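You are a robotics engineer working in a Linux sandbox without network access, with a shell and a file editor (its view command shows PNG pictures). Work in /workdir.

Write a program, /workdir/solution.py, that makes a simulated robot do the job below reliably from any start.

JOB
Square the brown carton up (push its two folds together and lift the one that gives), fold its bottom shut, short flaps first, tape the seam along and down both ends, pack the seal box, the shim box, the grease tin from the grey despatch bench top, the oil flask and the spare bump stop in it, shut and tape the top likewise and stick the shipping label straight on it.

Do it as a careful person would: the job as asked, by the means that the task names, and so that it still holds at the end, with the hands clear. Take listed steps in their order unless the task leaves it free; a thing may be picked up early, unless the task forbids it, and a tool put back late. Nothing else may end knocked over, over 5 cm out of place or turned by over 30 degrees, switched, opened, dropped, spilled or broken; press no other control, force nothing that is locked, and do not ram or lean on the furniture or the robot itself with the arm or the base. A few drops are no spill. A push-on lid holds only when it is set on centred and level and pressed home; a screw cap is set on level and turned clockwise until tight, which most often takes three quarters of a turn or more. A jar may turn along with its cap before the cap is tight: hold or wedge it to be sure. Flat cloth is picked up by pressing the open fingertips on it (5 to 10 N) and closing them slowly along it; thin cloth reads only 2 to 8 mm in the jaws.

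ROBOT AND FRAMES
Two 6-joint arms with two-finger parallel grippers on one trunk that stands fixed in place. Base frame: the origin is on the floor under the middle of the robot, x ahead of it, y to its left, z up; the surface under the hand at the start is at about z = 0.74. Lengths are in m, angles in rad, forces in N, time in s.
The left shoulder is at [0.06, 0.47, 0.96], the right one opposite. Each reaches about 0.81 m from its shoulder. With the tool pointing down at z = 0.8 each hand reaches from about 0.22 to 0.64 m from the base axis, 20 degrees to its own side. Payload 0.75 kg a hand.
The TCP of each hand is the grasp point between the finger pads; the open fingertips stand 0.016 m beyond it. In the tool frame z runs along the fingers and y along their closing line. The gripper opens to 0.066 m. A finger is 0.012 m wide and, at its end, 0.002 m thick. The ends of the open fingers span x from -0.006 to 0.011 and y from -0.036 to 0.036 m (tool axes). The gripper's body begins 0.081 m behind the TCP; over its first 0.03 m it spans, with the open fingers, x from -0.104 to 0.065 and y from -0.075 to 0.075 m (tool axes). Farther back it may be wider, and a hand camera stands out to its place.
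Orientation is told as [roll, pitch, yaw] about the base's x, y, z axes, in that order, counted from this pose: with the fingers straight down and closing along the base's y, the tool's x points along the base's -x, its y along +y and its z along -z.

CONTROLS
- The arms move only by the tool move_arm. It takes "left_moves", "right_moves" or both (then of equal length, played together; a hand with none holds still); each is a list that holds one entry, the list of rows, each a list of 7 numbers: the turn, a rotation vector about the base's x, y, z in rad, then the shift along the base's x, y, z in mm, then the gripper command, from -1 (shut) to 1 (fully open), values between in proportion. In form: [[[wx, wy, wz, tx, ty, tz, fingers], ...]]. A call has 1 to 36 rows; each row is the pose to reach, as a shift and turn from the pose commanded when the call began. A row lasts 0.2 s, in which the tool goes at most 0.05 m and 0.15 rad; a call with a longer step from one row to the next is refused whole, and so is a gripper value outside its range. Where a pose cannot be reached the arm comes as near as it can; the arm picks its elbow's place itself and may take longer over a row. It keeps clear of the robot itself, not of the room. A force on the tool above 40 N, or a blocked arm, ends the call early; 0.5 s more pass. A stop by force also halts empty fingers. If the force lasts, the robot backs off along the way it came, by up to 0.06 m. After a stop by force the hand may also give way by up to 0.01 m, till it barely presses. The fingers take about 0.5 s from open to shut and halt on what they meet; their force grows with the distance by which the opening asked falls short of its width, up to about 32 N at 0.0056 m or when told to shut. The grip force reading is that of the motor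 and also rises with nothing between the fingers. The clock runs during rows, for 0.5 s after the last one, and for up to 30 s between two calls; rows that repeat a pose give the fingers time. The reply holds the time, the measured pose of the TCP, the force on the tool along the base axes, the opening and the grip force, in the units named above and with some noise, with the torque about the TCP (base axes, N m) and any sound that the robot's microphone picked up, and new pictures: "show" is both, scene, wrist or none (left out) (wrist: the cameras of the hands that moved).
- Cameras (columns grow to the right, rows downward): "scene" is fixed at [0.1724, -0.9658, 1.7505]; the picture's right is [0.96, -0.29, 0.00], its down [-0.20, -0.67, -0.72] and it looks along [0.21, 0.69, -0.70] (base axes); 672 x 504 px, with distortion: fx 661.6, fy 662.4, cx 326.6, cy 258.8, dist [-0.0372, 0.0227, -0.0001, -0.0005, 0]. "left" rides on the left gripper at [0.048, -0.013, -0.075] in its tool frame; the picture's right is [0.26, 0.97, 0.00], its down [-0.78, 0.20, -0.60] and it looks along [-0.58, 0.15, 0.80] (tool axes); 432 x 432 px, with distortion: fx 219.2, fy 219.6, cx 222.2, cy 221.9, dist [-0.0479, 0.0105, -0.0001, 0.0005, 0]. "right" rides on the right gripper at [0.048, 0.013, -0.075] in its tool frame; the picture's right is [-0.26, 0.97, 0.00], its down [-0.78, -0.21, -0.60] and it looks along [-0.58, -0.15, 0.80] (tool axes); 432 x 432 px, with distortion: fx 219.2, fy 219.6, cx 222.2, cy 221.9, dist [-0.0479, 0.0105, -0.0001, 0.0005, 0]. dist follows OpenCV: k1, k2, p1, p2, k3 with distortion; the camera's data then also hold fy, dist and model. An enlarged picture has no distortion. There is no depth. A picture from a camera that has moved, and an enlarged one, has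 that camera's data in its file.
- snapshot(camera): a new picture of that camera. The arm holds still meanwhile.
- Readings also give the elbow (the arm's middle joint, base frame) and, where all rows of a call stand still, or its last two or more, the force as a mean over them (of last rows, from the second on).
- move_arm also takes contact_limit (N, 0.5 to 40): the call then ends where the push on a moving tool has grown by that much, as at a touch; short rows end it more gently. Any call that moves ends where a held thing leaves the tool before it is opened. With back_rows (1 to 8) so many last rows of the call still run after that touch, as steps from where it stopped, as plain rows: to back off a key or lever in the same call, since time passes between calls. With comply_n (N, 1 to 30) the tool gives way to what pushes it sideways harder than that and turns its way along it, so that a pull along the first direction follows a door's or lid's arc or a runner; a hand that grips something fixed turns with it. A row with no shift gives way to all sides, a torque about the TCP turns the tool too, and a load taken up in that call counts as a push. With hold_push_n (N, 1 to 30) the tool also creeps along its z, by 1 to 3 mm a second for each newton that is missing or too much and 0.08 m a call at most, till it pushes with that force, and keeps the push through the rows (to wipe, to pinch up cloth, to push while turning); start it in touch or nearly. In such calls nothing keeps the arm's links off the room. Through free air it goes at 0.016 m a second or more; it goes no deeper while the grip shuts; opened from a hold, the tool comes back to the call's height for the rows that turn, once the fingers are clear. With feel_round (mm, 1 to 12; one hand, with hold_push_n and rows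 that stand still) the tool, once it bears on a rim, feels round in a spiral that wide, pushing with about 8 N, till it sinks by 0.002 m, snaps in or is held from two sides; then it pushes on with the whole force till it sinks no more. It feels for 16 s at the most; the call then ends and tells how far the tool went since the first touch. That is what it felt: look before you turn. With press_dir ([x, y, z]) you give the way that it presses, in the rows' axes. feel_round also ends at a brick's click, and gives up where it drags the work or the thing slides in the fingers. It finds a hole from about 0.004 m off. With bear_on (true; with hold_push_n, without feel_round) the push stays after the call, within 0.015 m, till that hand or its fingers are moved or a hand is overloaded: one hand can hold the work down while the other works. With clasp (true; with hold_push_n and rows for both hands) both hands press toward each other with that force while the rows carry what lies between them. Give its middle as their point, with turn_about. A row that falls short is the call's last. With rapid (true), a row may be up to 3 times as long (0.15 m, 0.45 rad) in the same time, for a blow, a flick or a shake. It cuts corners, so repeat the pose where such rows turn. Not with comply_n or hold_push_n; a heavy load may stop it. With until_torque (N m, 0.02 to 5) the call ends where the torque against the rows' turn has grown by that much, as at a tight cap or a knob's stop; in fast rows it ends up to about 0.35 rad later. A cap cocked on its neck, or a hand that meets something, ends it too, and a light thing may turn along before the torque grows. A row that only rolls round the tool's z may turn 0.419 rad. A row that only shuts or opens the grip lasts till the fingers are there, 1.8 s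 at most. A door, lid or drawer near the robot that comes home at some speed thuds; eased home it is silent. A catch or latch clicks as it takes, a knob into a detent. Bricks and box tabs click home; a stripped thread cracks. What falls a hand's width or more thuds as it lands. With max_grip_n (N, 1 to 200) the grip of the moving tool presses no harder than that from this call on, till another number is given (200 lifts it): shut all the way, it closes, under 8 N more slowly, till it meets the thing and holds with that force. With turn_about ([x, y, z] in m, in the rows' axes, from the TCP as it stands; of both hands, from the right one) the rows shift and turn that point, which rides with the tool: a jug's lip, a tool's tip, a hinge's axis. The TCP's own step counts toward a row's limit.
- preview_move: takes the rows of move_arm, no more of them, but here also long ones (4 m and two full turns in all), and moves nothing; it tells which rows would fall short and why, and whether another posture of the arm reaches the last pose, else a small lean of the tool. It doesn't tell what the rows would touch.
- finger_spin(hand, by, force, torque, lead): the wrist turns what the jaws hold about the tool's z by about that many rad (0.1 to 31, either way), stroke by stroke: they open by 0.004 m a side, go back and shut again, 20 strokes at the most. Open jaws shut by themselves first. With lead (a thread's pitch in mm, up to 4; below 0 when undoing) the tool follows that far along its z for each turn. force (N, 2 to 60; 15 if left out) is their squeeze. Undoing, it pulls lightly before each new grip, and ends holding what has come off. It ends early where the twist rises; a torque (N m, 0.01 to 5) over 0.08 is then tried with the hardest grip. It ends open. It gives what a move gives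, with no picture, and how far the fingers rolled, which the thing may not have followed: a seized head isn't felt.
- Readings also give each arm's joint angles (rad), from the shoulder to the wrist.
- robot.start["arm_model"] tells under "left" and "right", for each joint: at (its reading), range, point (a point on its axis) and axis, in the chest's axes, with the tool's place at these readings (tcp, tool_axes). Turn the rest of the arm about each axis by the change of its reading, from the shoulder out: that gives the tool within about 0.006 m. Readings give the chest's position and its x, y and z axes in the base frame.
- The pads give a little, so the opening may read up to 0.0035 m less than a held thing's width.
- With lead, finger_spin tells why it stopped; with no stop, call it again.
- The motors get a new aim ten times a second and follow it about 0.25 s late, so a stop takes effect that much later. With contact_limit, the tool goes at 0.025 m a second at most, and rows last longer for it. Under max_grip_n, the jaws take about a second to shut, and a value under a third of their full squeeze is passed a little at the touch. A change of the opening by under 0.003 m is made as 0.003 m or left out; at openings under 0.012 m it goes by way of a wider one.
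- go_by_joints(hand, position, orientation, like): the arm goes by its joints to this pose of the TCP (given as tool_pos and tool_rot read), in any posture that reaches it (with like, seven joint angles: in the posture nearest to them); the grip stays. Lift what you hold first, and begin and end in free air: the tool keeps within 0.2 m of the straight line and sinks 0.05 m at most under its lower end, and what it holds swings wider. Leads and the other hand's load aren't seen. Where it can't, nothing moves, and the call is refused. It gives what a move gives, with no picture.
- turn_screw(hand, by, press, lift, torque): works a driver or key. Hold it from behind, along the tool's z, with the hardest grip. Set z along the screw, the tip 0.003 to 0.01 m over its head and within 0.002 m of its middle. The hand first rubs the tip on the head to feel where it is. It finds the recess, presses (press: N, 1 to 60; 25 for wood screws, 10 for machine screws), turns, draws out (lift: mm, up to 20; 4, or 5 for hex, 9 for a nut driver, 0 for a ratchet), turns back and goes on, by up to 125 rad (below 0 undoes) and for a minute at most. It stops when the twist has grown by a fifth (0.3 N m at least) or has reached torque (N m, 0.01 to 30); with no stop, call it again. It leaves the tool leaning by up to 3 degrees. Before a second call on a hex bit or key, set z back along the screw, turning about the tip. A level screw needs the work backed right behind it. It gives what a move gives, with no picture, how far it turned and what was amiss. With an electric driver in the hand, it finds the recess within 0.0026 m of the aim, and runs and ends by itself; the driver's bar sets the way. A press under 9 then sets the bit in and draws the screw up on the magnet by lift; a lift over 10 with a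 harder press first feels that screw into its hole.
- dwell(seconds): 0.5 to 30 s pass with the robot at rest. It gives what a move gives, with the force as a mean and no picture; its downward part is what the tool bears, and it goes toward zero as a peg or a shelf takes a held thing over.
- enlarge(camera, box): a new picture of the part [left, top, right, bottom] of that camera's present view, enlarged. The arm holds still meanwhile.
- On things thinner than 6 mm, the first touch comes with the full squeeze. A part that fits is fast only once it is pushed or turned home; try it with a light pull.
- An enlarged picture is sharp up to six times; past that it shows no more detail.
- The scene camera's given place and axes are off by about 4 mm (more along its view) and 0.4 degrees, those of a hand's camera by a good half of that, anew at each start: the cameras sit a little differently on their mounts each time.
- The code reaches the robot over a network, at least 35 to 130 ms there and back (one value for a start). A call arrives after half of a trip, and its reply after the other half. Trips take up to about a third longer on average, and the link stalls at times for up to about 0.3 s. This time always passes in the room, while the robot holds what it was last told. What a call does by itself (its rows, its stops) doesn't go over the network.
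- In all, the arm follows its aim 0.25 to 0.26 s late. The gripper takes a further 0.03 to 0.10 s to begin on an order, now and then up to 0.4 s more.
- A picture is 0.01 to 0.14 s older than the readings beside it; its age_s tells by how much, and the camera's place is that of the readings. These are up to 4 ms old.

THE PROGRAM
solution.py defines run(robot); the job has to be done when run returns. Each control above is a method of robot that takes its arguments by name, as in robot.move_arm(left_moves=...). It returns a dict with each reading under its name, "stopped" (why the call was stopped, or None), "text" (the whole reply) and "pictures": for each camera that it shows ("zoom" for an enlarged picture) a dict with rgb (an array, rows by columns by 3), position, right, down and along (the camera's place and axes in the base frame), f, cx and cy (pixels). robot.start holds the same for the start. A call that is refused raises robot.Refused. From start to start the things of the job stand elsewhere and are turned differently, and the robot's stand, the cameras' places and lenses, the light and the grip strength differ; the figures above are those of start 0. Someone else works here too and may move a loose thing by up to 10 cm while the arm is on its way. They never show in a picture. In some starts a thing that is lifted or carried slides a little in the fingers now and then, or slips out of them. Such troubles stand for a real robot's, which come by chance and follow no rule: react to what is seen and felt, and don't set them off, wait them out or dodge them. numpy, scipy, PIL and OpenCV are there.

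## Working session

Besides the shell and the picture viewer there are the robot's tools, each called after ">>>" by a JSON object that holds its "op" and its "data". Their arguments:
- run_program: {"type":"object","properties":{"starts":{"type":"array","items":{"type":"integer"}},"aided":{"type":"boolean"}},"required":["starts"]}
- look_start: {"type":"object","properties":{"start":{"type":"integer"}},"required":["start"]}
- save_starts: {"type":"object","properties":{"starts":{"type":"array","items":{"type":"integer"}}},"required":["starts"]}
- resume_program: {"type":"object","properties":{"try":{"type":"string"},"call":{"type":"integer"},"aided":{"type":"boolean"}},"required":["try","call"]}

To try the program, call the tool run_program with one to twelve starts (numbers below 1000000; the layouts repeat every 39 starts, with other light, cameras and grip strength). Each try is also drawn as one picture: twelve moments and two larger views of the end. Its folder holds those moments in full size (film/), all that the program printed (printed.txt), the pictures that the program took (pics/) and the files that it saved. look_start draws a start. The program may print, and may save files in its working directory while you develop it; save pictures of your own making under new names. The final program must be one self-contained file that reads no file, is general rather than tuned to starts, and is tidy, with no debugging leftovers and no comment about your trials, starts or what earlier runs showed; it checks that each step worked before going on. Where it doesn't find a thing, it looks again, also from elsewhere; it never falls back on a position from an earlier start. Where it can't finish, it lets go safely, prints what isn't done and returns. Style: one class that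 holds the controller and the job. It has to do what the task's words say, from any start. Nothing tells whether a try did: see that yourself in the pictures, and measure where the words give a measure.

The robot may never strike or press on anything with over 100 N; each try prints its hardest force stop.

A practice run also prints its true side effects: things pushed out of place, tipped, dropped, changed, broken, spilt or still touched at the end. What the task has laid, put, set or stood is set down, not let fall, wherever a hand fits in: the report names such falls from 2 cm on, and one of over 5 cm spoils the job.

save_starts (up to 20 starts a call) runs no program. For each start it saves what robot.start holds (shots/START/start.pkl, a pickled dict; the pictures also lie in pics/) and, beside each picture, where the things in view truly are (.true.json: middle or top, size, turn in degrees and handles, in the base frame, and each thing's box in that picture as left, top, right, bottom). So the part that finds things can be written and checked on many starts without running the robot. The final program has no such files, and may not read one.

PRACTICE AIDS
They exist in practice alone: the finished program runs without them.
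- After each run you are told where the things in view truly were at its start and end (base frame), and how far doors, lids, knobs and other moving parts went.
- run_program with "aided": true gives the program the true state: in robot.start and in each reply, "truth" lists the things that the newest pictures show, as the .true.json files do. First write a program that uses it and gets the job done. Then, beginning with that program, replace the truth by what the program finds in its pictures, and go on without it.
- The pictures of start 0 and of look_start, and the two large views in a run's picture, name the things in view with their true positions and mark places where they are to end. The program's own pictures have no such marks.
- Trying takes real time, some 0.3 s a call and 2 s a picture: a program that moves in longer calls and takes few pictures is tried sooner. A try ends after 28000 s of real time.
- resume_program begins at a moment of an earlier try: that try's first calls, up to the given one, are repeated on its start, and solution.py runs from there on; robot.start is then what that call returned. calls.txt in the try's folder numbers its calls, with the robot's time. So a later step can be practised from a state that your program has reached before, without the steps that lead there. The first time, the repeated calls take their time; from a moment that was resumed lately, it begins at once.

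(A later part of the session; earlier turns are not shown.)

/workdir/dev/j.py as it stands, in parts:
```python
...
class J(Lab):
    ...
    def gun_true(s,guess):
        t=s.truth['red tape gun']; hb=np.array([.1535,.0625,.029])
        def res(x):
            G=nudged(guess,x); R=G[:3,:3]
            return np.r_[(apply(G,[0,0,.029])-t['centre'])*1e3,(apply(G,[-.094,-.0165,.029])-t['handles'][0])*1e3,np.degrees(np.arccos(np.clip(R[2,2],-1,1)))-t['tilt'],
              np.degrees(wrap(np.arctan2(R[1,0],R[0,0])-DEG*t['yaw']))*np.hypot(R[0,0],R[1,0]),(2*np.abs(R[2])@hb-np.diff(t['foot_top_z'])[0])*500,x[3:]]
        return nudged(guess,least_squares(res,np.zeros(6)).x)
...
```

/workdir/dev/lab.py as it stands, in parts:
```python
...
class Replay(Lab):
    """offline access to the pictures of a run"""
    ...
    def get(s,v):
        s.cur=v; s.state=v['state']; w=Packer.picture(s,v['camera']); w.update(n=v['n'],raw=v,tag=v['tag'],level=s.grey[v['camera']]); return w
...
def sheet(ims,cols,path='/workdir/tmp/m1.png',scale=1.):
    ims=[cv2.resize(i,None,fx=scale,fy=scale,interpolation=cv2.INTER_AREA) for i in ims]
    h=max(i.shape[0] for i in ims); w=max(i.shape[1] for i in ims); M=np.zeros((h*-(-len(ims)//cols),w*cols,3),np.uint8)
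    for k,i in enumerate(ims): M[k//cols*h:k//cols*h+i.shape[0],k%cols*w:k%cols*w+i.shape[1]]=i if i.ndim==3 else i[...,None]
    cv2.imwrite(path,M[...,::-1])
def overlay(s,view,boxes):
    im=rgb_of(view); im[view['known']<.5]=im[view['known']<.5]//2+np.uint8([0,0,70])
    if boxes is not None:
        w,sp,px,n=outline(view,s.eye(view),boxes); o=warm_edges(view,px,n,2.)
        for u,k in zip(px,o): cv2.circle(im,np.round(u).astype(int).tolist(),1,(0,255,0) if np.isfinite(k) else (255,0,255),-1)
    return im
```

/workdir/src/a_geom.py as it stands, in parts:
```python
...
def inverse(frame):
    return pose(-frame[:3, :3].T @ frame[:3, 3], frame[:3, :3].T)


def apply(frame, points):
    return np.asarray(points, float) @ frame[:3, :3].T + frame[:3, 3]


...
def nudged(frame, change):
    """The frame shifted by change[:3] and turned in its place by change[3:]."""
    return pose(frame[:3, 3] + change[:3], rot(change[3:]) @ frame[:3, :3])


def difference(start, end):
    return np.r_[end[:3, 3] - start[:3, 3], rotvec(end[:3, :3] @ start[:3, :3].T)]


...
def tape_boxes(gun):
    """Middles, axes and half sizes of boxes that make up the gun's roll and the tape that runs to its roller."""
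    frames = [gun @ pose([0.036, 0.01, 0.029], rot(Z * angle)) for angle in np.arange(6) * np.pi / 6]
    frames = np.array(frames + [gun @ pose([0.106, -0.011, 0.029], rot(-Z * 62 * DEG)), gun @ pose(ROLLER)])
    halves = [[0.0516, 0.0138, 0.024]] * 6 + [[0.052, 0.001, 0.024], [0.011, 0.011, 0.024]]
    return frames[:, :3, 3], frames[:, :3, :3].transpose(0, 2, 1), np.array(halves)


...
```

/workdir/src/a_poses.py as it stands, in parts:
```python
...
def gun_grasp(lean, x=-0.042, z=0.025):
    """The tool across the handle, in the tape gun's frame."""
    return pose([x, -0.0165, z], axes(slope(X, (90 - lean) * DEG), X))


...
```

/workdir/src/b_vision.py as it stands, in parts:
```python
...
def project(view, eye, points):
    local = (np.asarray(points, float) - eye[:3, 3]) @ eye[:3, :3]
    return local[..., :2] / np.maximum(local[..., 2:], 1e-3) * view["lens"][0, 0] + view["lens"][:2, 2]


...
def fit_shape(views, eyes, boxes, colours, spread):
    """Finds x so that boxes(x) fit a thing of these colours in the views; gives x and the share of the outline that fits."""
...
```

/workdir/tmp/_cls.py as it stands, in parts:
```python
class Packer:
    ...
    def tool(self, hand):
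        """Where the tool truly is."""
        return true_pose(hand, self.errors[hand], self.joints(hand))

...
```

```bash
cd /workdir; cat src/c_motion.py src/d_look.py; cat dev/j.py
```

```text
class Packer:
    """Moves the two arms, looks through the cameras and does the job."""

    def __init__(self, robot):
        self.robot = robot
        self.state = dict(robot.start)
        self.errors = {camera: np.zeros(18) for camera in CAMERAS}
        self.way = {hand: np.zeros(6) for hand in SIDE}
        self.grip = {hand: 1.0 for hand in SIDE}
        self.goal = {hand: self.tool(hand) for hand in SIDE}
        self.aim, self.command, self.places, self.held, self.upset = {}, {}, {}, {}, False
        self.blocks = {"bench": (pose([0.7, 0, 0.37]), [0.48, 2, 0.37]), "stand": (pose([-0.2, 0, 0.415]), [0.383, 0.61, 0.415]),
                       "board": board(pose([0.53, -0.15, TABLE]), 0.45), "unseen": (pose([0.45, -0.2, TABLE]), [0.3, 0.7, 0.085])}
        self.blocks.update({hand + " shoulder": (pose(shoulder(hand) - 0.04 * Z), [0.055, 0.055, 0.09]) for hand in SIDE})
        self.rest_free(SIDE)
        self.mount = {hand: inverse(self.reading(hand)) @ camera_pose(robot.start["pictures"][hand]) for hand in SIDE}
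        self.grey = {camera: np.float32([140, 145, 155]) for camera in CAMERAS}

    # ------------------------------------------------------------ readings

    def call(self, name, **arguments):
        reply = getattr(self.robot, name)(**arguments)
        self.state.update(reply)
        return reply

    def reading(self, hand):
        turn = Rotation.from_euler("xyz", self.state[hand + "_tool_rot"]).as_matrix()
        return pose(self.state[hand + "_tool_pos"], turn @ TOOL_DOWN)

    def joints(self, hand):
        return joints_for(hand, self.reading(hand))[0]

    def tool(self, hand):
        """Where the tool truly is."""
        return true_pose(hand, self.errors[hand], self.joints(hand))

    def posture(self, hand, frame, near=np.zeros(6)):
        """Joint readings at which the tool is truly at frame, and their margin."""
        errors = self.errors[hand]
        joints, margin = joints_for(hand, inverse(arm_foot(hand, errors)) @ frame, near)
        return joints - errors[:6], margin

    def solve(self, hand, frame, near):
        joints, margin = self.posture(hand, frame, near)
        if margin < -0.1:
            raise Trouble(f"the {hand} arm cannot reach {frame[:3, 3].round(2)}")
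        return joints

    # ------------------------------------------------------------ moving

    def rest_free(self, hands):
        """These hands touch nothing, so their readings tell where their commands lie."""
        for hand in hands:
            self.aim[hand] = self.joints(hand)
            self.command[hand] = forward(hand, self.aim[hand] + lag(hand, self.aim[hand], self.way[hand]))

    def play(self, rows, grip, **options):
        """Sends the arms through rows of joint angles."""
        self.grip.update(grip or {})
        for first in range(0, len(next(iter(rows.values()))), 36):
            moves = {}
            for hand in rows:
                start, steps = self.command[hand], []
                for joints in rows[hand][first:first + 36]:
                    self.way[hand] = np.clip(self.way[hand] + (joints - self.aim[hand]) / 0.002, -1, 1)
                    step = difference(self.command[hand], forward(hand, joints + lag(hand, joints, self.way[hand])))
                    step /= max(1, np.linalg.norm(step[:3]) / 0.049, np.linalg.norm(step[3:]) / 0.148)
                    self.aim[hand], self.command[hand] = joints, nudged(self.command[hand], step)
                    step = difference(start, self.command[hand])
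                    steps.append(np.r_[step[3:], 1000 * step[:3], self.grip[hand]].tolist())
                moves[hand + "_moves"] = [steps]
            reply = self.call("move_arm", **moves, **options)
            if reply["stopped"]:
                for hand in SIDE:
                    self.aim[hand], self.command[hand] = self.joints(hand), self.reading(hand)
                    self.goal[hand] = self.tool(hand)
                raise Trouble(f"a move was stopped ({reply['stopped']})")
            self.rest_free([hand for hand in rows if f"{hand} hand out of reach" in reply["text"]])

    def move(self, speed=0.15, spin=0.6, grip=None, rest=1, free=(), options=None, **paths):
        """Takes each named hand along straight lines through its pose or poses, both in step.

        The hands in free touch nothing at the end.
        """
        paths = {hand: list(np.reshape(path, (-1, 4, 4))) for hand, path in paths.items()}
        legs = max([1] + [len(path) for path in paths.values()])
        for hand in grip or {}:
            paths.setdefault(hand, [self.goal[hand]] * legs)
        times, routes, rows = np.full(legs, 1e-3), {}, {}
        for hand, path in paths.items():
            routes[hand] = [true_pose(hand, self.errors[hand], self.aim[hand])] + path
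            steps = np.array([difference(a, b) for a, b in zip(routes[hand], path)])
            times = np.max([times, np.linalg.norm(steps[:, :3], axis=1) / speed,
                            np.linalg.norm(steps[:, 3:], axis=1) / spin], axis=0)
        clock = np.linspace(0, times.sum(), int(times.sum() / 0.2) + 2)[1:]
        marks = np.r_[np.interp(clock, np.r_[0, np.cumsum(times)], np.arange(legs + 1)), [legs] * rest]
        for hand, route in routes.items():
            joints, rows[hand] = self.aim[hand], []
            for mark in marks:
                leg = min(int(mark), legs - 1)
                joints = self.solve(hand, blend(route[leg], route[leg + 1], mark - leg), joints)
                rows[hand].append(joints)
        self.goal.update({hand: path[-1] for hand, path in paths.items()})
        self.play(rows, grip, **(options or {}))
        self.rest_free(free)

    def swing(self, grip=None, **targets):
        """Takes each named hand through free air by its joints to its pose."""
        ends, count = {}, 1
        self.goal.update(targets)
        for hand, frame in targets.items():
            start, end = self.aim[hand], self.solve(hand, frame, np.zeros(6))
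            way = [forward(hand, joints) for joints in np.linspace(start, end, 11)]
            steps = np.array([difference(a, b) for a, b in zip(way, way[1:])])
            count = max(count, 10 * np.linalg.norm(steps[:, :3], axis=1).max() / 0.045,
                        10 * np.linalg.norm(steps[:, 3:], axis=1).max() / 0.14, np.abs(end - start).max() / 0.2)
            ends[hand] = start, end
        rows = {hand: [*np.linspace(start, end, int(count) + 2)[1:], end] for hand, (start, end) in ends.items()}
        self.play(rows, grip)
        self.rest_free(targets)

    def balls(self, hand, joints):
        """Middles and radii of balls that cover an arm and what it holds."""
        load = []
        if hand in self.held:
            name, frame = self.held[hand]
            load = [[*apply(frame, ball[:3]), ball[3]] for ball in thing_balls(name)]
        middles, radii = arm_balls(hand, joints + self.errors[hand][:6], 0.033 * (self.grip[hand] + 1), load)
        return apply(arm_foot(hand, self.errors[hand]), middles), radii

    def clearance(self, hand, joints, other):
        """The gap between an arm and anything known on the bench or the other arm, at these joint angles of both."""
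        middles, radii = self.balls(hand, joints)
        others, sizes = self.balls(OTHER[hand], other)
        gaps = np.linalg.norm(middles[:, None] - others, axis=2).T - sizes[:, None] - 0.02
        return (np.vstack([gaps] + [block_gap(block, middles) for block in self.blocks.values()]) - radii).min()

    def travel(self, grip=None, margin=0.025, **targets):
        """Takes each named hand straight up, over whatever lies between, and straight down to its pose."""
        starts, ends = {}, {}
        ways = {hand: np.linspace(self.aim[hand], self.solve(hand, targets[hand], np.zeros(6)) if hand in targets else self.aim[hand], 15)
                for hand in SIDE}
        for hand, target in targets.items():
            best = None
            for up, down in sorted(np.ndindex(6, 6), key=sum):
                start = leaned(hand, shifted(self.goal[hand], 0.05 * up * Z)) if up else self.goal[hand]
                end = leaned(hand, shifted(target, 0.05 * down * Z)) if down else target
                if min(room(hand, [self.goal[hand], start]) if up else 0, room(hand, [end, target])) < -0.05:
                    continue
                way = np.linspace(self.solve(hand, start, self.aim[hand]), self.solve(hand, end, np.zeros(6)), 15)
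                gaps = np.array([self.clearance(hand, *both) for both in zip(way, ways[OTHER[hand]])])
                short = (np.minimum(margin, np.minimum(gaps[0] + RAMP, gaps[-1] + RAMP[::-1])) - gaps).max()
                if best is None or short < best[0]:
                    best = short, start, end, way
                if short <= 0:
                    break
            if best is None or best[0] > margin:
                raise Trouble(f"the {hand} hand has no free way to {target[:3, 3].round(2)}")
            _, starts[hand], ends[hand], ways[hand] = best
        if any(starts[hand] is not self.goal[hand] for hand in targets):
            self.move(free=targets, speed=0.2, rest=0, **starts)
        self.swing(grip, **ends)
        if any(ends[hand] is not targets[hand] for hand in targets):
            self.move(free=targets, **targets)

    def offset(self, hand):
        """Where the tool is, counted from its goal."""
        return (self.tool(hand) - self.goal[hand])[:3, 3]

    def settle(self, *hands):
        """Brings hands that touch nothing exactly to their goals."""
        for _ in range(2):
            off = [hand for hand in hands if np.linalg.norm(self.offset(hand)) > 0.002]
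            if off:
                self.move(free=off, **{hand: self.goal[hand] for hand in off})

    def back_off(self, hand, distance):
        return leaned(hand, self.goal[hand] @ pose(-distance * Z))

    def raised(self, hand, height):
        return leaned(hand, shifted(self.goal[hand], height * Z))

    def span(self):
        """The distance between the two hands' fingertips."""
        return np.linalg.norm(apply(self.tool("left"), FINGERTIP) - apply(self.tool("right"), FINGERTIP))

    def opening(self, hand):
        return self.state[hand + "_opening"]

    # ------------------------------------------------------------ looking

    def picture(self, camera, box=None):
        """A view through a camera, with the parts that the arms hide marked as not known."""
        if camera in SIDE:
            self.call("dwell", seconds=0.5)
        if box is None:
            reply = self.call("snapshot", camera=camera)
        else:
            reply = self.call("enlarge", camera=camera, box=[int(edge) for edge in box])
        picture = next(iter(reply["pictures"].values()))
        lens, rgb = straighten(picture)
        view = dict(lens=lens, camera=camera, mount=camera_pose(picture))
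        if camera in SIDE:
            view.update(joints=self.joints(camera), mount=inverse(self.reading(camera)) @ view["mount"])
        eye, hidden = self.eye(view), np.zeros(rgb.shape[:2], np.uint8)
        grey = bench_colour(view, eye, rgb)
        self.grey[camera] = self.grey[camera] if grey is None else grey
        view.update(colour_maps(rgb / self.grey[camera]))
        for hand in SIDE:
            if hand == camera:
                for side in (-1, 1):
                    finger = (FINGER_HULL + self.opening(hand) / 2 * Y) * [1, side, 1]
                    fill_hull(hidden, project(view, inverse(self.tool(hand)) @ eye, finger))
                continue
            for middle, radius in zip(*arm_balls(hand, self.joints(hand), self.opening(hand))):
                depth = (middle - eye[:3, 3]) @ eye[:3, 2]
                if depth > 0.02:
                    size = (radius + 0.015) / depth * view["lens"][0, 0]
                    cv2.circle(hidden, np.clip(project(view, eye, middle), -9000, 9000).astype(int).tolist(), int(size), 1, -1)
        hidden &= (view["value"] < 0.7) & (view["tape"] < 0.5)
        view["known"] = 1 - cv2.dilate(hidden, np.ones((5, 5))).astype(np.float32)
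        return view

    def eye(self, view, errors=None):
        """Where the view's camera truly was."""
        camera = view["camera"]
        errors = (errors or self.errors)[camera]
        mount = nudged(view["mount"], errors[12:])
        return true_pose(camera, errors, view["joints"]) @ mount if camera in SIDE else mount

    def above(self, views, names, height, low, high, step):
        return from_above(views, [self.eye(view) for view in views], names, height, low, high, step)

    def facing(self, hand, place, target, roll=0.0):
        """Tool pose with the hand's camera at place and target in the part of its picture that the fingers leave free."""
        mount = self.mount[hand]
        sight = axes(mount[:3, :3] @ [0, -0.4, 1], X)
        home = unit((shoulder(hand) - place) * [1, 1, 0])
        turn = axes(np.asarray(target) - place, rot(Z * roll) @ home - 0.3 * Z) @ sight.T
        return pose(place - turn @ mount[:3, 3], turn)

    def viewpoints(self, hand, target, places, rolls=(0, 0.6, -0.6, 1.2, -1.2), other=None):
        """Those poses for a look at target from these places that the arm can take in free air."""
        other = self.aim[OTHER[hand]] if other is None else joints_for(OTHER[hand], other)[0]
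        for place in places:
            for roll in rolls:
                frame = self.facing(hand, np.array(place, float), target, roll)
                joints, margin = joints_for(hand, frame)
                if margin > 0.12 and self.clearance(hand, joints, other) > 0.035:
                    yield frame

    def look(self, hand, target, places):
        """A view of target from the first of these places that the hand can get to, as a list."""
        for frame in self.viewpoints(hand, target, places):
            self.travel(**{hand: frame})
            return [self.picture(hand)]
        return []

    def withdraw(self, *hands):
        """Takes hands up and to their own sides."""
        self.travel(**{hand: pose([0.26, 0.36 * SIDE[hand] - 0.12, 1.06], TOOL_DOWN) for hand in hands})

    def overview(self):
        """Views that together show the whole bench."""
        views = []
        for hand, targets in (("right", [(0.42, -0.6), (0.48, -0.22)]), ("left", [(0.36, -0.04), (0.55, 0.2), (0.32, 0.28)])):
            for x, y in targets:
                places = [(x - back, y + SIDE[hand] * 0.04, z) for back in (0.06, 0.1, 0.15) for z in (1.14, 1.2)]
                views += self.look(hand, [x, y, TABLE], places)
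            self.withdraw(hand)
        return views + [self.picture("scene")]

    def views_of(self, target, hands, turn=0.0):
        """Views of target by these hands, each from its own side, and by the scene camera."""
        frames = {}
        for hand in hands:
            way = bearing(shoulder(hand) - target) + SIDE[hand] * turn
            places = [target + out * heading(way + aside) + up * Z
                      for out, up in ((0.25, 0.29), (0.29, 0.26), (0.19, 0.35)) for aside in (0, 0.4, -0.4)]
            for frame in islice(self.viewpoints(hand, target, places, other=frames.get(OTHER[hand])), 1):
                frames[hand] = frame
        if frames:
            self.travel(**frames)
        return [self.picture(camera) for camera in [*frames, "scene"]]

    def calibrate(self, views):
        """Finds the flat carton and, from views of it in many postures, how the arms and cameras truly stand."""
        views = list(views)
        maps, grid, _ = self.above(views, ["card"], TABLE + 0.007, (0.05, -0.75), (0.8, 0.25), 0.005)
        score, fold = match(maps, grid, BLANK, np.arange(-170, -9, 4) * DEG)
        if score < 0.4:
            raise Trouble("the flat carton was not found")
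        middle, fold = fold[:3, 3], fold @ pose([-(LENGTH + WIDTH) / 2, 0, -0.007])
        chance = np.random.default_rng(0)
        for hand in ("right", "left"):
            places = middle + chance.uniform([-0.28, -0.3, 0.22], [0.06, 0.36, 0.42], (150, 3))
            frames = list(self.viewpoints(hand, middle, places, (-1.3, -0.6, 0, 0.6, 1.3)))
            postures = np.array([joints_for(hand, frame)[0] for frame in frames]) * [2, 2, 2, 1, 1, 0.7]
            nearest, chosen = np.linalg.norm(postures - postures.mean(axis=0), axis=1), []
            for _ in range(7):
                chosen.append(nearest.argmax())
                nearest = np.minimum(nearest, np.linalg.norm(postures - postures[chosen[-1]], axis=1))
            for k in sorted(chosen, key=lambda k: postures[k, 5]):
                self.travel(**{hand: frames[k]})
                views.append(self.picture(hand))
            self.withdraw(hand)

        seen = {hand: np.r_[np.zeros(12), camera_shift([view for view in views if view["camera"] == hand]), 0, 0, 0] for hand in SIDE}

        def errors(x):
            return {"left": seen["left"] + x[4:22], "right": seen["right"] + x[22:40], "scene": np.r_[np.zeros(12), x[40:]]}

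        def scene(x):
            corner = 2 * DEG + x[3]
            return carton_panels(lying(slid(fold, x), corner), corner), [self.eye(view, errors(x)) for view in views]

        arm = [0.012] * 3 + [0.05] * 3 + [0.007] * 3 + [0.01] * 3 + [0.0005] * 3 + [0.005] * 3
        spread = [0.05, 0.05, 0.2, 0.004] + arm + arm + [0.005] * 3 + [0.007] * 3
        x, share = fit_outline(views, scene, spread, (0.06, 0.04, 0.02, 0.01, 0.005, 0.003, 0.002))
        if share < 0.5:
            raise Trouble("the cameras' views of the flat carton do not agree")
        self.errors = errors(x)
        self.goal = {hand: self.tool(hand) for hand in SIDE}
        self.note_carton(lying(slid(fold, x), 2 * DEG), 2 * DEG, np.zeros(8))

    def note_carton(self, frame, corner, flaps):
        self.carton, self.corner, self.flaps = grounded(frame, corner, flaps), corner, np.array(flaps)
        self.blocks["carton"] = carton_block(self.carton, corner, flaps)

    def locate(self, hands=SIDE, corner=0.1, flaps=0.05):
        """Looks where the carton is and how it is folded. Corner and flaps tell how unsure these angles are."""

        def state(x):
            angles = self.corner + x[3], self.flaps + np.r_[x[4:], np.zeros(4)]
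            return grounded(slid(self.carton, x), *angles), *angles

        for turn in (0, 0.6, -0.5):
            views = self.views_of(self.carton[:3, 3], hands, turn)
            spread = np.r_[0.03, 0.03, 0.15, corner, np.broadcast_to(flaps, 4)] * (1 + 3 * abs(turn))
            x, share = fit_shape(views, [self.eye(view) for view in views], lambda x: carton_panels(*state(x)), ("card", "tape"), spread)
            if share > 0.45:
                self.note_carton(*state(x))
                return share
        raise Trouble("the carton was not found in the shape that it should have")

    def find(self, name, views, low, high, step, angles):
        """Where a thing stands on the bench within these bounds, or None."""
        length, width, height, pattern = THINGS[name]
        maps, grid, _ = self.above(views, {part[0] for part in pattern}, TABLE + height, low, high, step)
        score, frame = match(maps, grid, pattern, [0] if length == width else angles)
        return shifted(frame, -height * Z) if score > 0.52 else None

    def find_near(self, name, views, place, within=0.13, degrees=180):
        """Finds a thing near a place and heading, first roughly and then closely, and notes where it is."""
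        size, angles = THINGS[name][0] + 0.02, bearing(place[:, 0]) + np.arange(-degrees, degrees + 1, 10) * DEG
        place = self.find(name, views, place[:2, 3] - size - within, place[:2, 3] + size + within, 0.003, angles)
        if place is not None:
            angles = bearing(place[:, 0]) + np.arange(-10, 10.1) * DEG
            place = self.find(name, views, place[:2, 3] - size, place[:2, 3] + size, 0.0012, angles)
        if place is not None:
            self.places[name], self.blocks[name] = place, thing_block(name, place)
        return place

    def spot(self, name):
        """Looks for a thing from close by where it was last, then from elsewhere, then all over the bench."""
        if name in self.places:
            target = apply(self.places[name], THINGS[name][2] * Z)
            hand = min(SIDE, key=lambda hand: np.linalg.norm(target - shoulder(hand)) - 0.03 * SIDE[hand])
            way = bearing(shoulder(hand) - target)
            for aside, height in ((0, 0.25), (1.2, 0.32), (-1.2, 0.32)):
                places = [target + out * heading(way + aside) + height * Z for out in (0.04, 0.08, 0.12, 0.17, 0.22)]
                if self.find_near(name, self.look(hand, target, places), self.places[name]) is not None:
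                    return self.places[name]
        if self.find_near(name, self.overview(), pose([0.45, -0.55 if name == "tape gun" else 0, TABLE]), 0.45) is None:
            raise Trouble(f"the {name} was not found")
        return self.places[name]
from lab import *
import traceback,functools
CFG=json.load(open('/workdir/dev/cfg.json'))
TN={'label':'shipping label','tape gun':'red tape gun'}
def where(e): return [f'{x.name}' for x in traceback.extract_tb(e.__traceback__) if '_cls' in x.filename][-5:]
class J(Lab):
    verbose=False
    def call(s,name,**k):
        r=Packer.call(s,name,**k); s.n+=1; s.take(r); s.raw=r
        ex=[l[:200] for l in r['text'].split('\n') if not l.startswith(('time_s','left_','right_','chest','left joints','right joints','taken','stops so')) and name!='enlarge']
        if ex: s.p('text',*ex)
        if name=='move_arm':
            F={h:np.linalg.norm(r[h+'_force']) for h in SIDE}
            who=[x.name for x in traceback.extract_stack() if '_cls' in x.filename and x.name not in('move','play','swing','roll','call')][-1]
            if (s.verbose and who!='travel') or max(F.values())>24: s.st(' ',who,f'{s.span():.4f}')
            if who in CFG.get('film',[]): s.film()
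        return r
    def move(s,**k):
        who=[x.name for x in traceback.extract_stack() if '_cls' in x.filename and x.name not in('roll',)][-1]
        P={h:np.reshape(k[h],(-1,4,4)) for h in SIDE if h in k}; n=max([1]+[len(p) for p in P.values()]); st=CFG.get('split',{}).get(who)
        if not st or n==1: return super().move(**k)
        for i in range(0,n,st): super().move(**{**k,**{h:p[i:i+st] for h,p in P.items()},'free':k.get('free',()) if i+st>=n else ()})
    def film(s):
        P=s.carton[:3,3]; r=CFG.get('r',.24); keep=dict(s.state); s.truth={}
        if not hasattr(s,'sc'): s.sc={k:v for k,v in s.robot.snapshot(camera='scene')['pictures']['scene'].items() if k not in('rgb','truth')}; s.n+=1
        q=apply(inverse(camera_pose(s.sc)),P); u=q[:2]/q[2]*s.sc['f']+[s.sc['cx'],s.sc['cy']]; w=r/q[2]*s.sc['f']; u=np.clip(u,w,[672-w,504-w])
        s.call('enlarge',camera='scene',box=[int(a) for a in np.r_[u-w,u+w]]); C,th,f=s.tell('   film',())
        if C is not None: s.p('      tips',*[(apply(inverse(C)@s.tool(h),FINGERTIP)*1e3).round(0) for h in SIDE])
    def locate(s,*a,**k):
        before=s.carton; s.truth={k:v for k,v in s.truth.items() if not any(w in k for w in('wall','flap','carton'))}; s.tag='locate'
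        try: share=super().locate(*a,**k)
        finally:
            C,th,f=s.true_carton(); s.tag=''
            if C is not None:
                if C[:3,2]@s.carton[:3,2]<0: C=C@pose(axes=rot(X*np.pi)); f=f[[6,5,4,7,2,1,0,3]]; th=np.pi-th
                d=difference(C,s.carton)*[1e3,1e3,1e3,57.3,57.3,57.3]; m=difference(before,s.carton)*[1e3,1e3,1e3,57.3,57.3,57.3]
                s.p('locate',s.carton[:2,3],f'{bearing(s.carton[:,0])/DEG:.0f} err',d.round(0)[[0,1,2,5]],'moved',m.round(0)[[0,1,5]],f'th {s.corner/DEG:.0f}/{th/DEG:.0f}',(s.flaps[:4]/DEG).round(0).astype(int),(f/DEG).round(0).astype(int))
        s.p(f'  share {share:.2f}'); return share
    def find_near(s,name,views,*a):
        P=super().find_near(name,views,*a); t=s.truth.get(TN.get(name,name))
        if P is None: s.p('find',name,'NONE',t and t['centre'])
        elif t: s.p('find',name,P[:2,3],f'{bearing(P[:,0])/DEG:.0f} err',((P[:2,3]-t['centre'][:2])*1e3).round(0),f"{wrap(bearing(P[:,0])/DEG-t['yaw']-90*(name=='label'),180):.0f}" if 'tin' not in name and 'bump' not in name else '',f"tilt {t['tilt']}" if t['tilt'] else '')
        return P
    upset=False
    def note_trouble(s,e):
        s.p('RECOVER',e,where(e)); s.st(); s.upset=True
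        if CFG.get('fatal'): raise KeyboardInterrupt
    def plan(s):
        t=time.time(); super().plan(); f=lambda P:f'({P[0,3]:.2f},{P[1,3]:.2f},{bearing(P[:,0])/DEG:.0f})'
        s.p('plan',f(s.fold_place),f(s.work_place),f(s.pack_place),f'edges {s.near_edge:.2f} {s.left_edge:.2f} t {time.time()-t:.1f}',[n for n in SLOTS if not s.ready(n,s.places[n])])
    def set_down(s,hand,place):
        s.p('set_down',hand,s.held[hand][0],place[:2,3]); return super().set_down(hand,place)
    def gun_true(s,guess):
        t=s.truth['red tape gun']; hb=np.array([.1535,.0625,.029])
        def res(x):
            G=nudged(guess,x); R=G[:3,:3]
            return np.r_[(apply(G,[0,0,.029])-t['centre'])*1e3,(apply(G,[-.094,-.0165,.029])-t['handles'][0])*1e3,np.degrees(np.arccos(np.clip(R[2,2],-1,1)))-t['tilt'],
              np.degrees(wrap(np.arctan2(R[1,0],R[0,0])-DEG*t['yaw']))*np.hypot(R[0,0],R[1,0]),(2*np.abs(R[2])@hb-np.diff(t['foot_top_z'])[0])*500,x[3:]]
        return nudged(guess,least_squares(res,np.zeros(6)).x)
    def gun_note(s,tag):
        if 'red tape gun' in s.fresh:
            G=s.gun_true(s.tool('right')@s.held['right'][1]); g=inverse(G)@s.tool('right')
            s.p(tag,'gun in hand',(difference(gun_grasp(52,-.043,.022),g)*[1e3,1e3,1e3,57.3,57.3,57.3]).round(1)); return inverse(g)
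    def sight_gun(s):
        s.tag='gun'
        try: share=super().sight_gun()
        finally: s.tag=''
        g=inverse(s.held['right'][1]); T=s.tool('right')@s.held['right'][1]; e=''
        if 'red tape gun' in s.truth: G=s.gun_true(T); e=((apply(T,ROLLER)-apply(G,ROLLER))@s.carton[:3,:3]*1e3).round(0),(rotvec(T@inverse(G))@s.carton[:3,:3]/DEG).round(0)
        s.p(f'sight {share:.2f}',(difference(gun_grasp(40),g)*[1e3,1e3,1e3,57.3,57.3,57.3]).round(1),'err',e)
    def roll(s,*st,**k):
        r=super().roll(*st,**k)
        if CFG.get('rolls'): s.p('  roll',np.round(st[-1],3),'->',(r*1e3).round(0),f"o{s.opening('right'):.4f}")
        return r
    def steps(s):
        S=super().steps(); k=[x[0] for x in S].index('square'); return S[:k]+[('drag',s.drag)]+S[k:]
if CFG.get('patch'): exec(compile(open(f"/workdir/dev/{CFG['patch']}.py").read(),'patch_cls','exec'))
def run(robot):
    res=CFG.get('resume'); s=J(robot,resume=res); go=not res; s.verbose=False
    try:
        for name,step,*a in s.steps():
            if go:
                s.verbose=name in CFG.get('verbose',[]); t=time.time(); s.attempt(step,*a); s.ck(name); s.p(f'  real {time.time()-t:.0f}')
                if name==CFG.get('stop'): break
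            go=go or name==res[1]
        s.withdraw(*SIDE); s.p('END')
    except Trouble as e: s.p('TROUBLE',e,where(e)); s.st()
    except KeyboardInterrupt: pass
    except Exception: s.p(traceback.format_exc()[-1500:])
    s.save()
```

```bash
cd /workdir; cat > tmp/t20.py <<'EOF'
import sys; sys.path.insert(0,'/workdir/dev')
from lab import *
s=Replay('078_start0')
V=[v for v in s.saved if v['tag']=='gun']
print([(v['n'],v['camera']) for v in V])
ims=[]
for v in V:
    w=s.get(v); im=overlay(s,w,None); ims.append(cv2.resize(im,(int(im.shape[1]*432/im.shape[0]),432)))
sheet(ims,2)
EOF
python3 tmp/t20.py
```

```text
[(587, 'left'), (588, 'scene'), (592, 'left'), (593, 'scene'), (597, 'left'), (598, 'scene')]
```

View /workdir/tmp/m1.png

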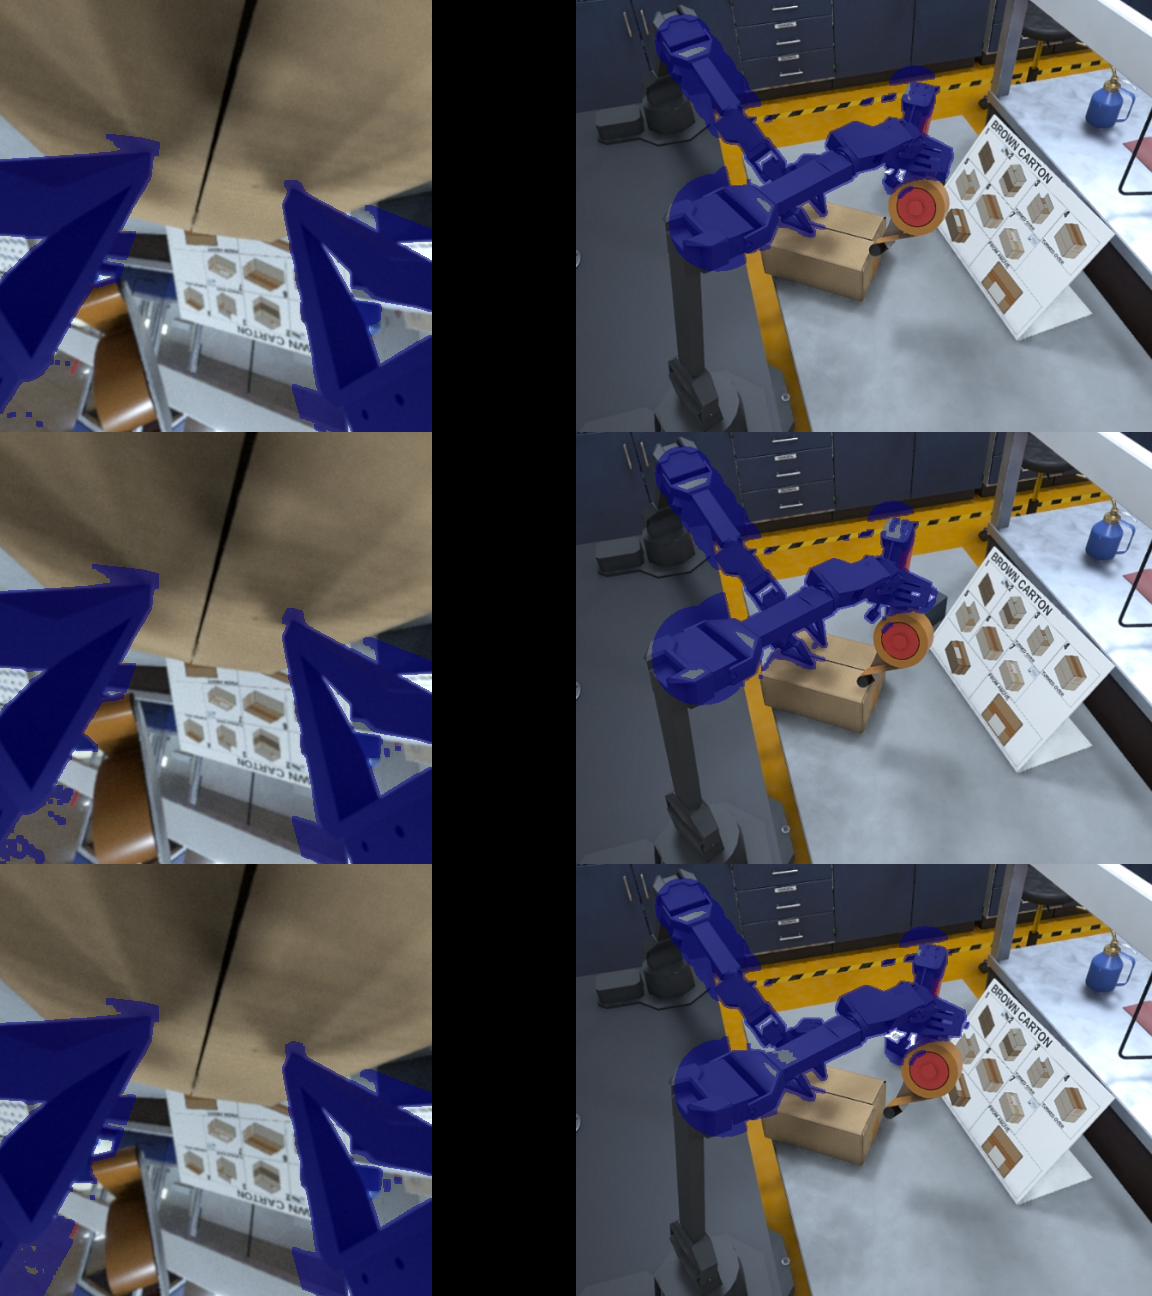

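```bash
cd /workdir; cat > tmp/t20.py <<'EOF'
import sys; sys.path.insert(0,'/workdir/dev')
from j import *
s=Replay('078_start0')
V=[v for v in s.saved if v['tag']=='gun']
ims=[]
grasp=gun_grasp(46)
for k in range(0,6,2):
    views=[s.get(v) for v in V[k:k+2]]; tool=s.tool('right')
    s.truth=V[k+1]['truth']; G=J.gun_true(s,tool@inverse(grasp))
    print('true', (difference(grasp,inverse(G)@tool)*[1e3,1e3,1e3,57.3,57.3,57.3]).round(1))
    for vs in (views,views[1:]):
        x,share=fit_shape(vs,[s.eye(v) for v in vs],lambda x: tape_boxes(tool@inverse(nudged(grasp,x))),("tape","red"),[0.008,0.002,0.005,0.01,0.25,0.01])
        T=tool@inverse(nudged(grasp,x))
        print(len(vs),(x*[1e3,1e3,1e3,57.3,57.3,57.3]).round(1),round(share,2),((apply(T,ROLLER)-apply(G,ROLLER))*1e3).round(0))
        if len(vs)==2:
            for w in views:
                im=overlay(s,w,tape_boxes(T))
                if w['camera']=='scene': u=project(w,s.eye(w),apply(T,[.07,0,0])).astype(int); im=cv2.resize(im[u[1]-72:u[1]+72,u[0]-72:u[0]+72],(432,432))
                ims.append(im)
sheet(ims[::2]+ims[1::2],3)
EOF
python3 tmp/t20.py
```

```text
true [ 5.7  6.4  7.6  0.6 26.2 -0.3]
2 [ 3.7  0.1 -1.2  0.  22.1  0.1] 0.44 [ 6. -1. -4.]
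1 [ 2.6  0.7 -2.2 -0.  18.5  0. ] 0.62 [11.  7. -9.]
true [ 3.7  6.2  7.2  0.7 22.1  0.1]
2 [ 3.  -0.4 -2.  -0.1 20.  -0.1] 0.36 [ 4. -6.  0.]
1 [ 2.6 -0.2 -2.2 -0.  18.1  0. ] 0.52 [ 7. -2. -2.]
true [ 4.4  6.1  7.6  0.4 22.   0. ]
2 [ 2.1 -0.3  0.8 -0.  19.4 -0.2] 0.41 [ 6. -4. -3.]
1 [ 0.4  0.2 -0.8 -0.  15.3 -0.2] 0.54 [12.  5. -8.]
```

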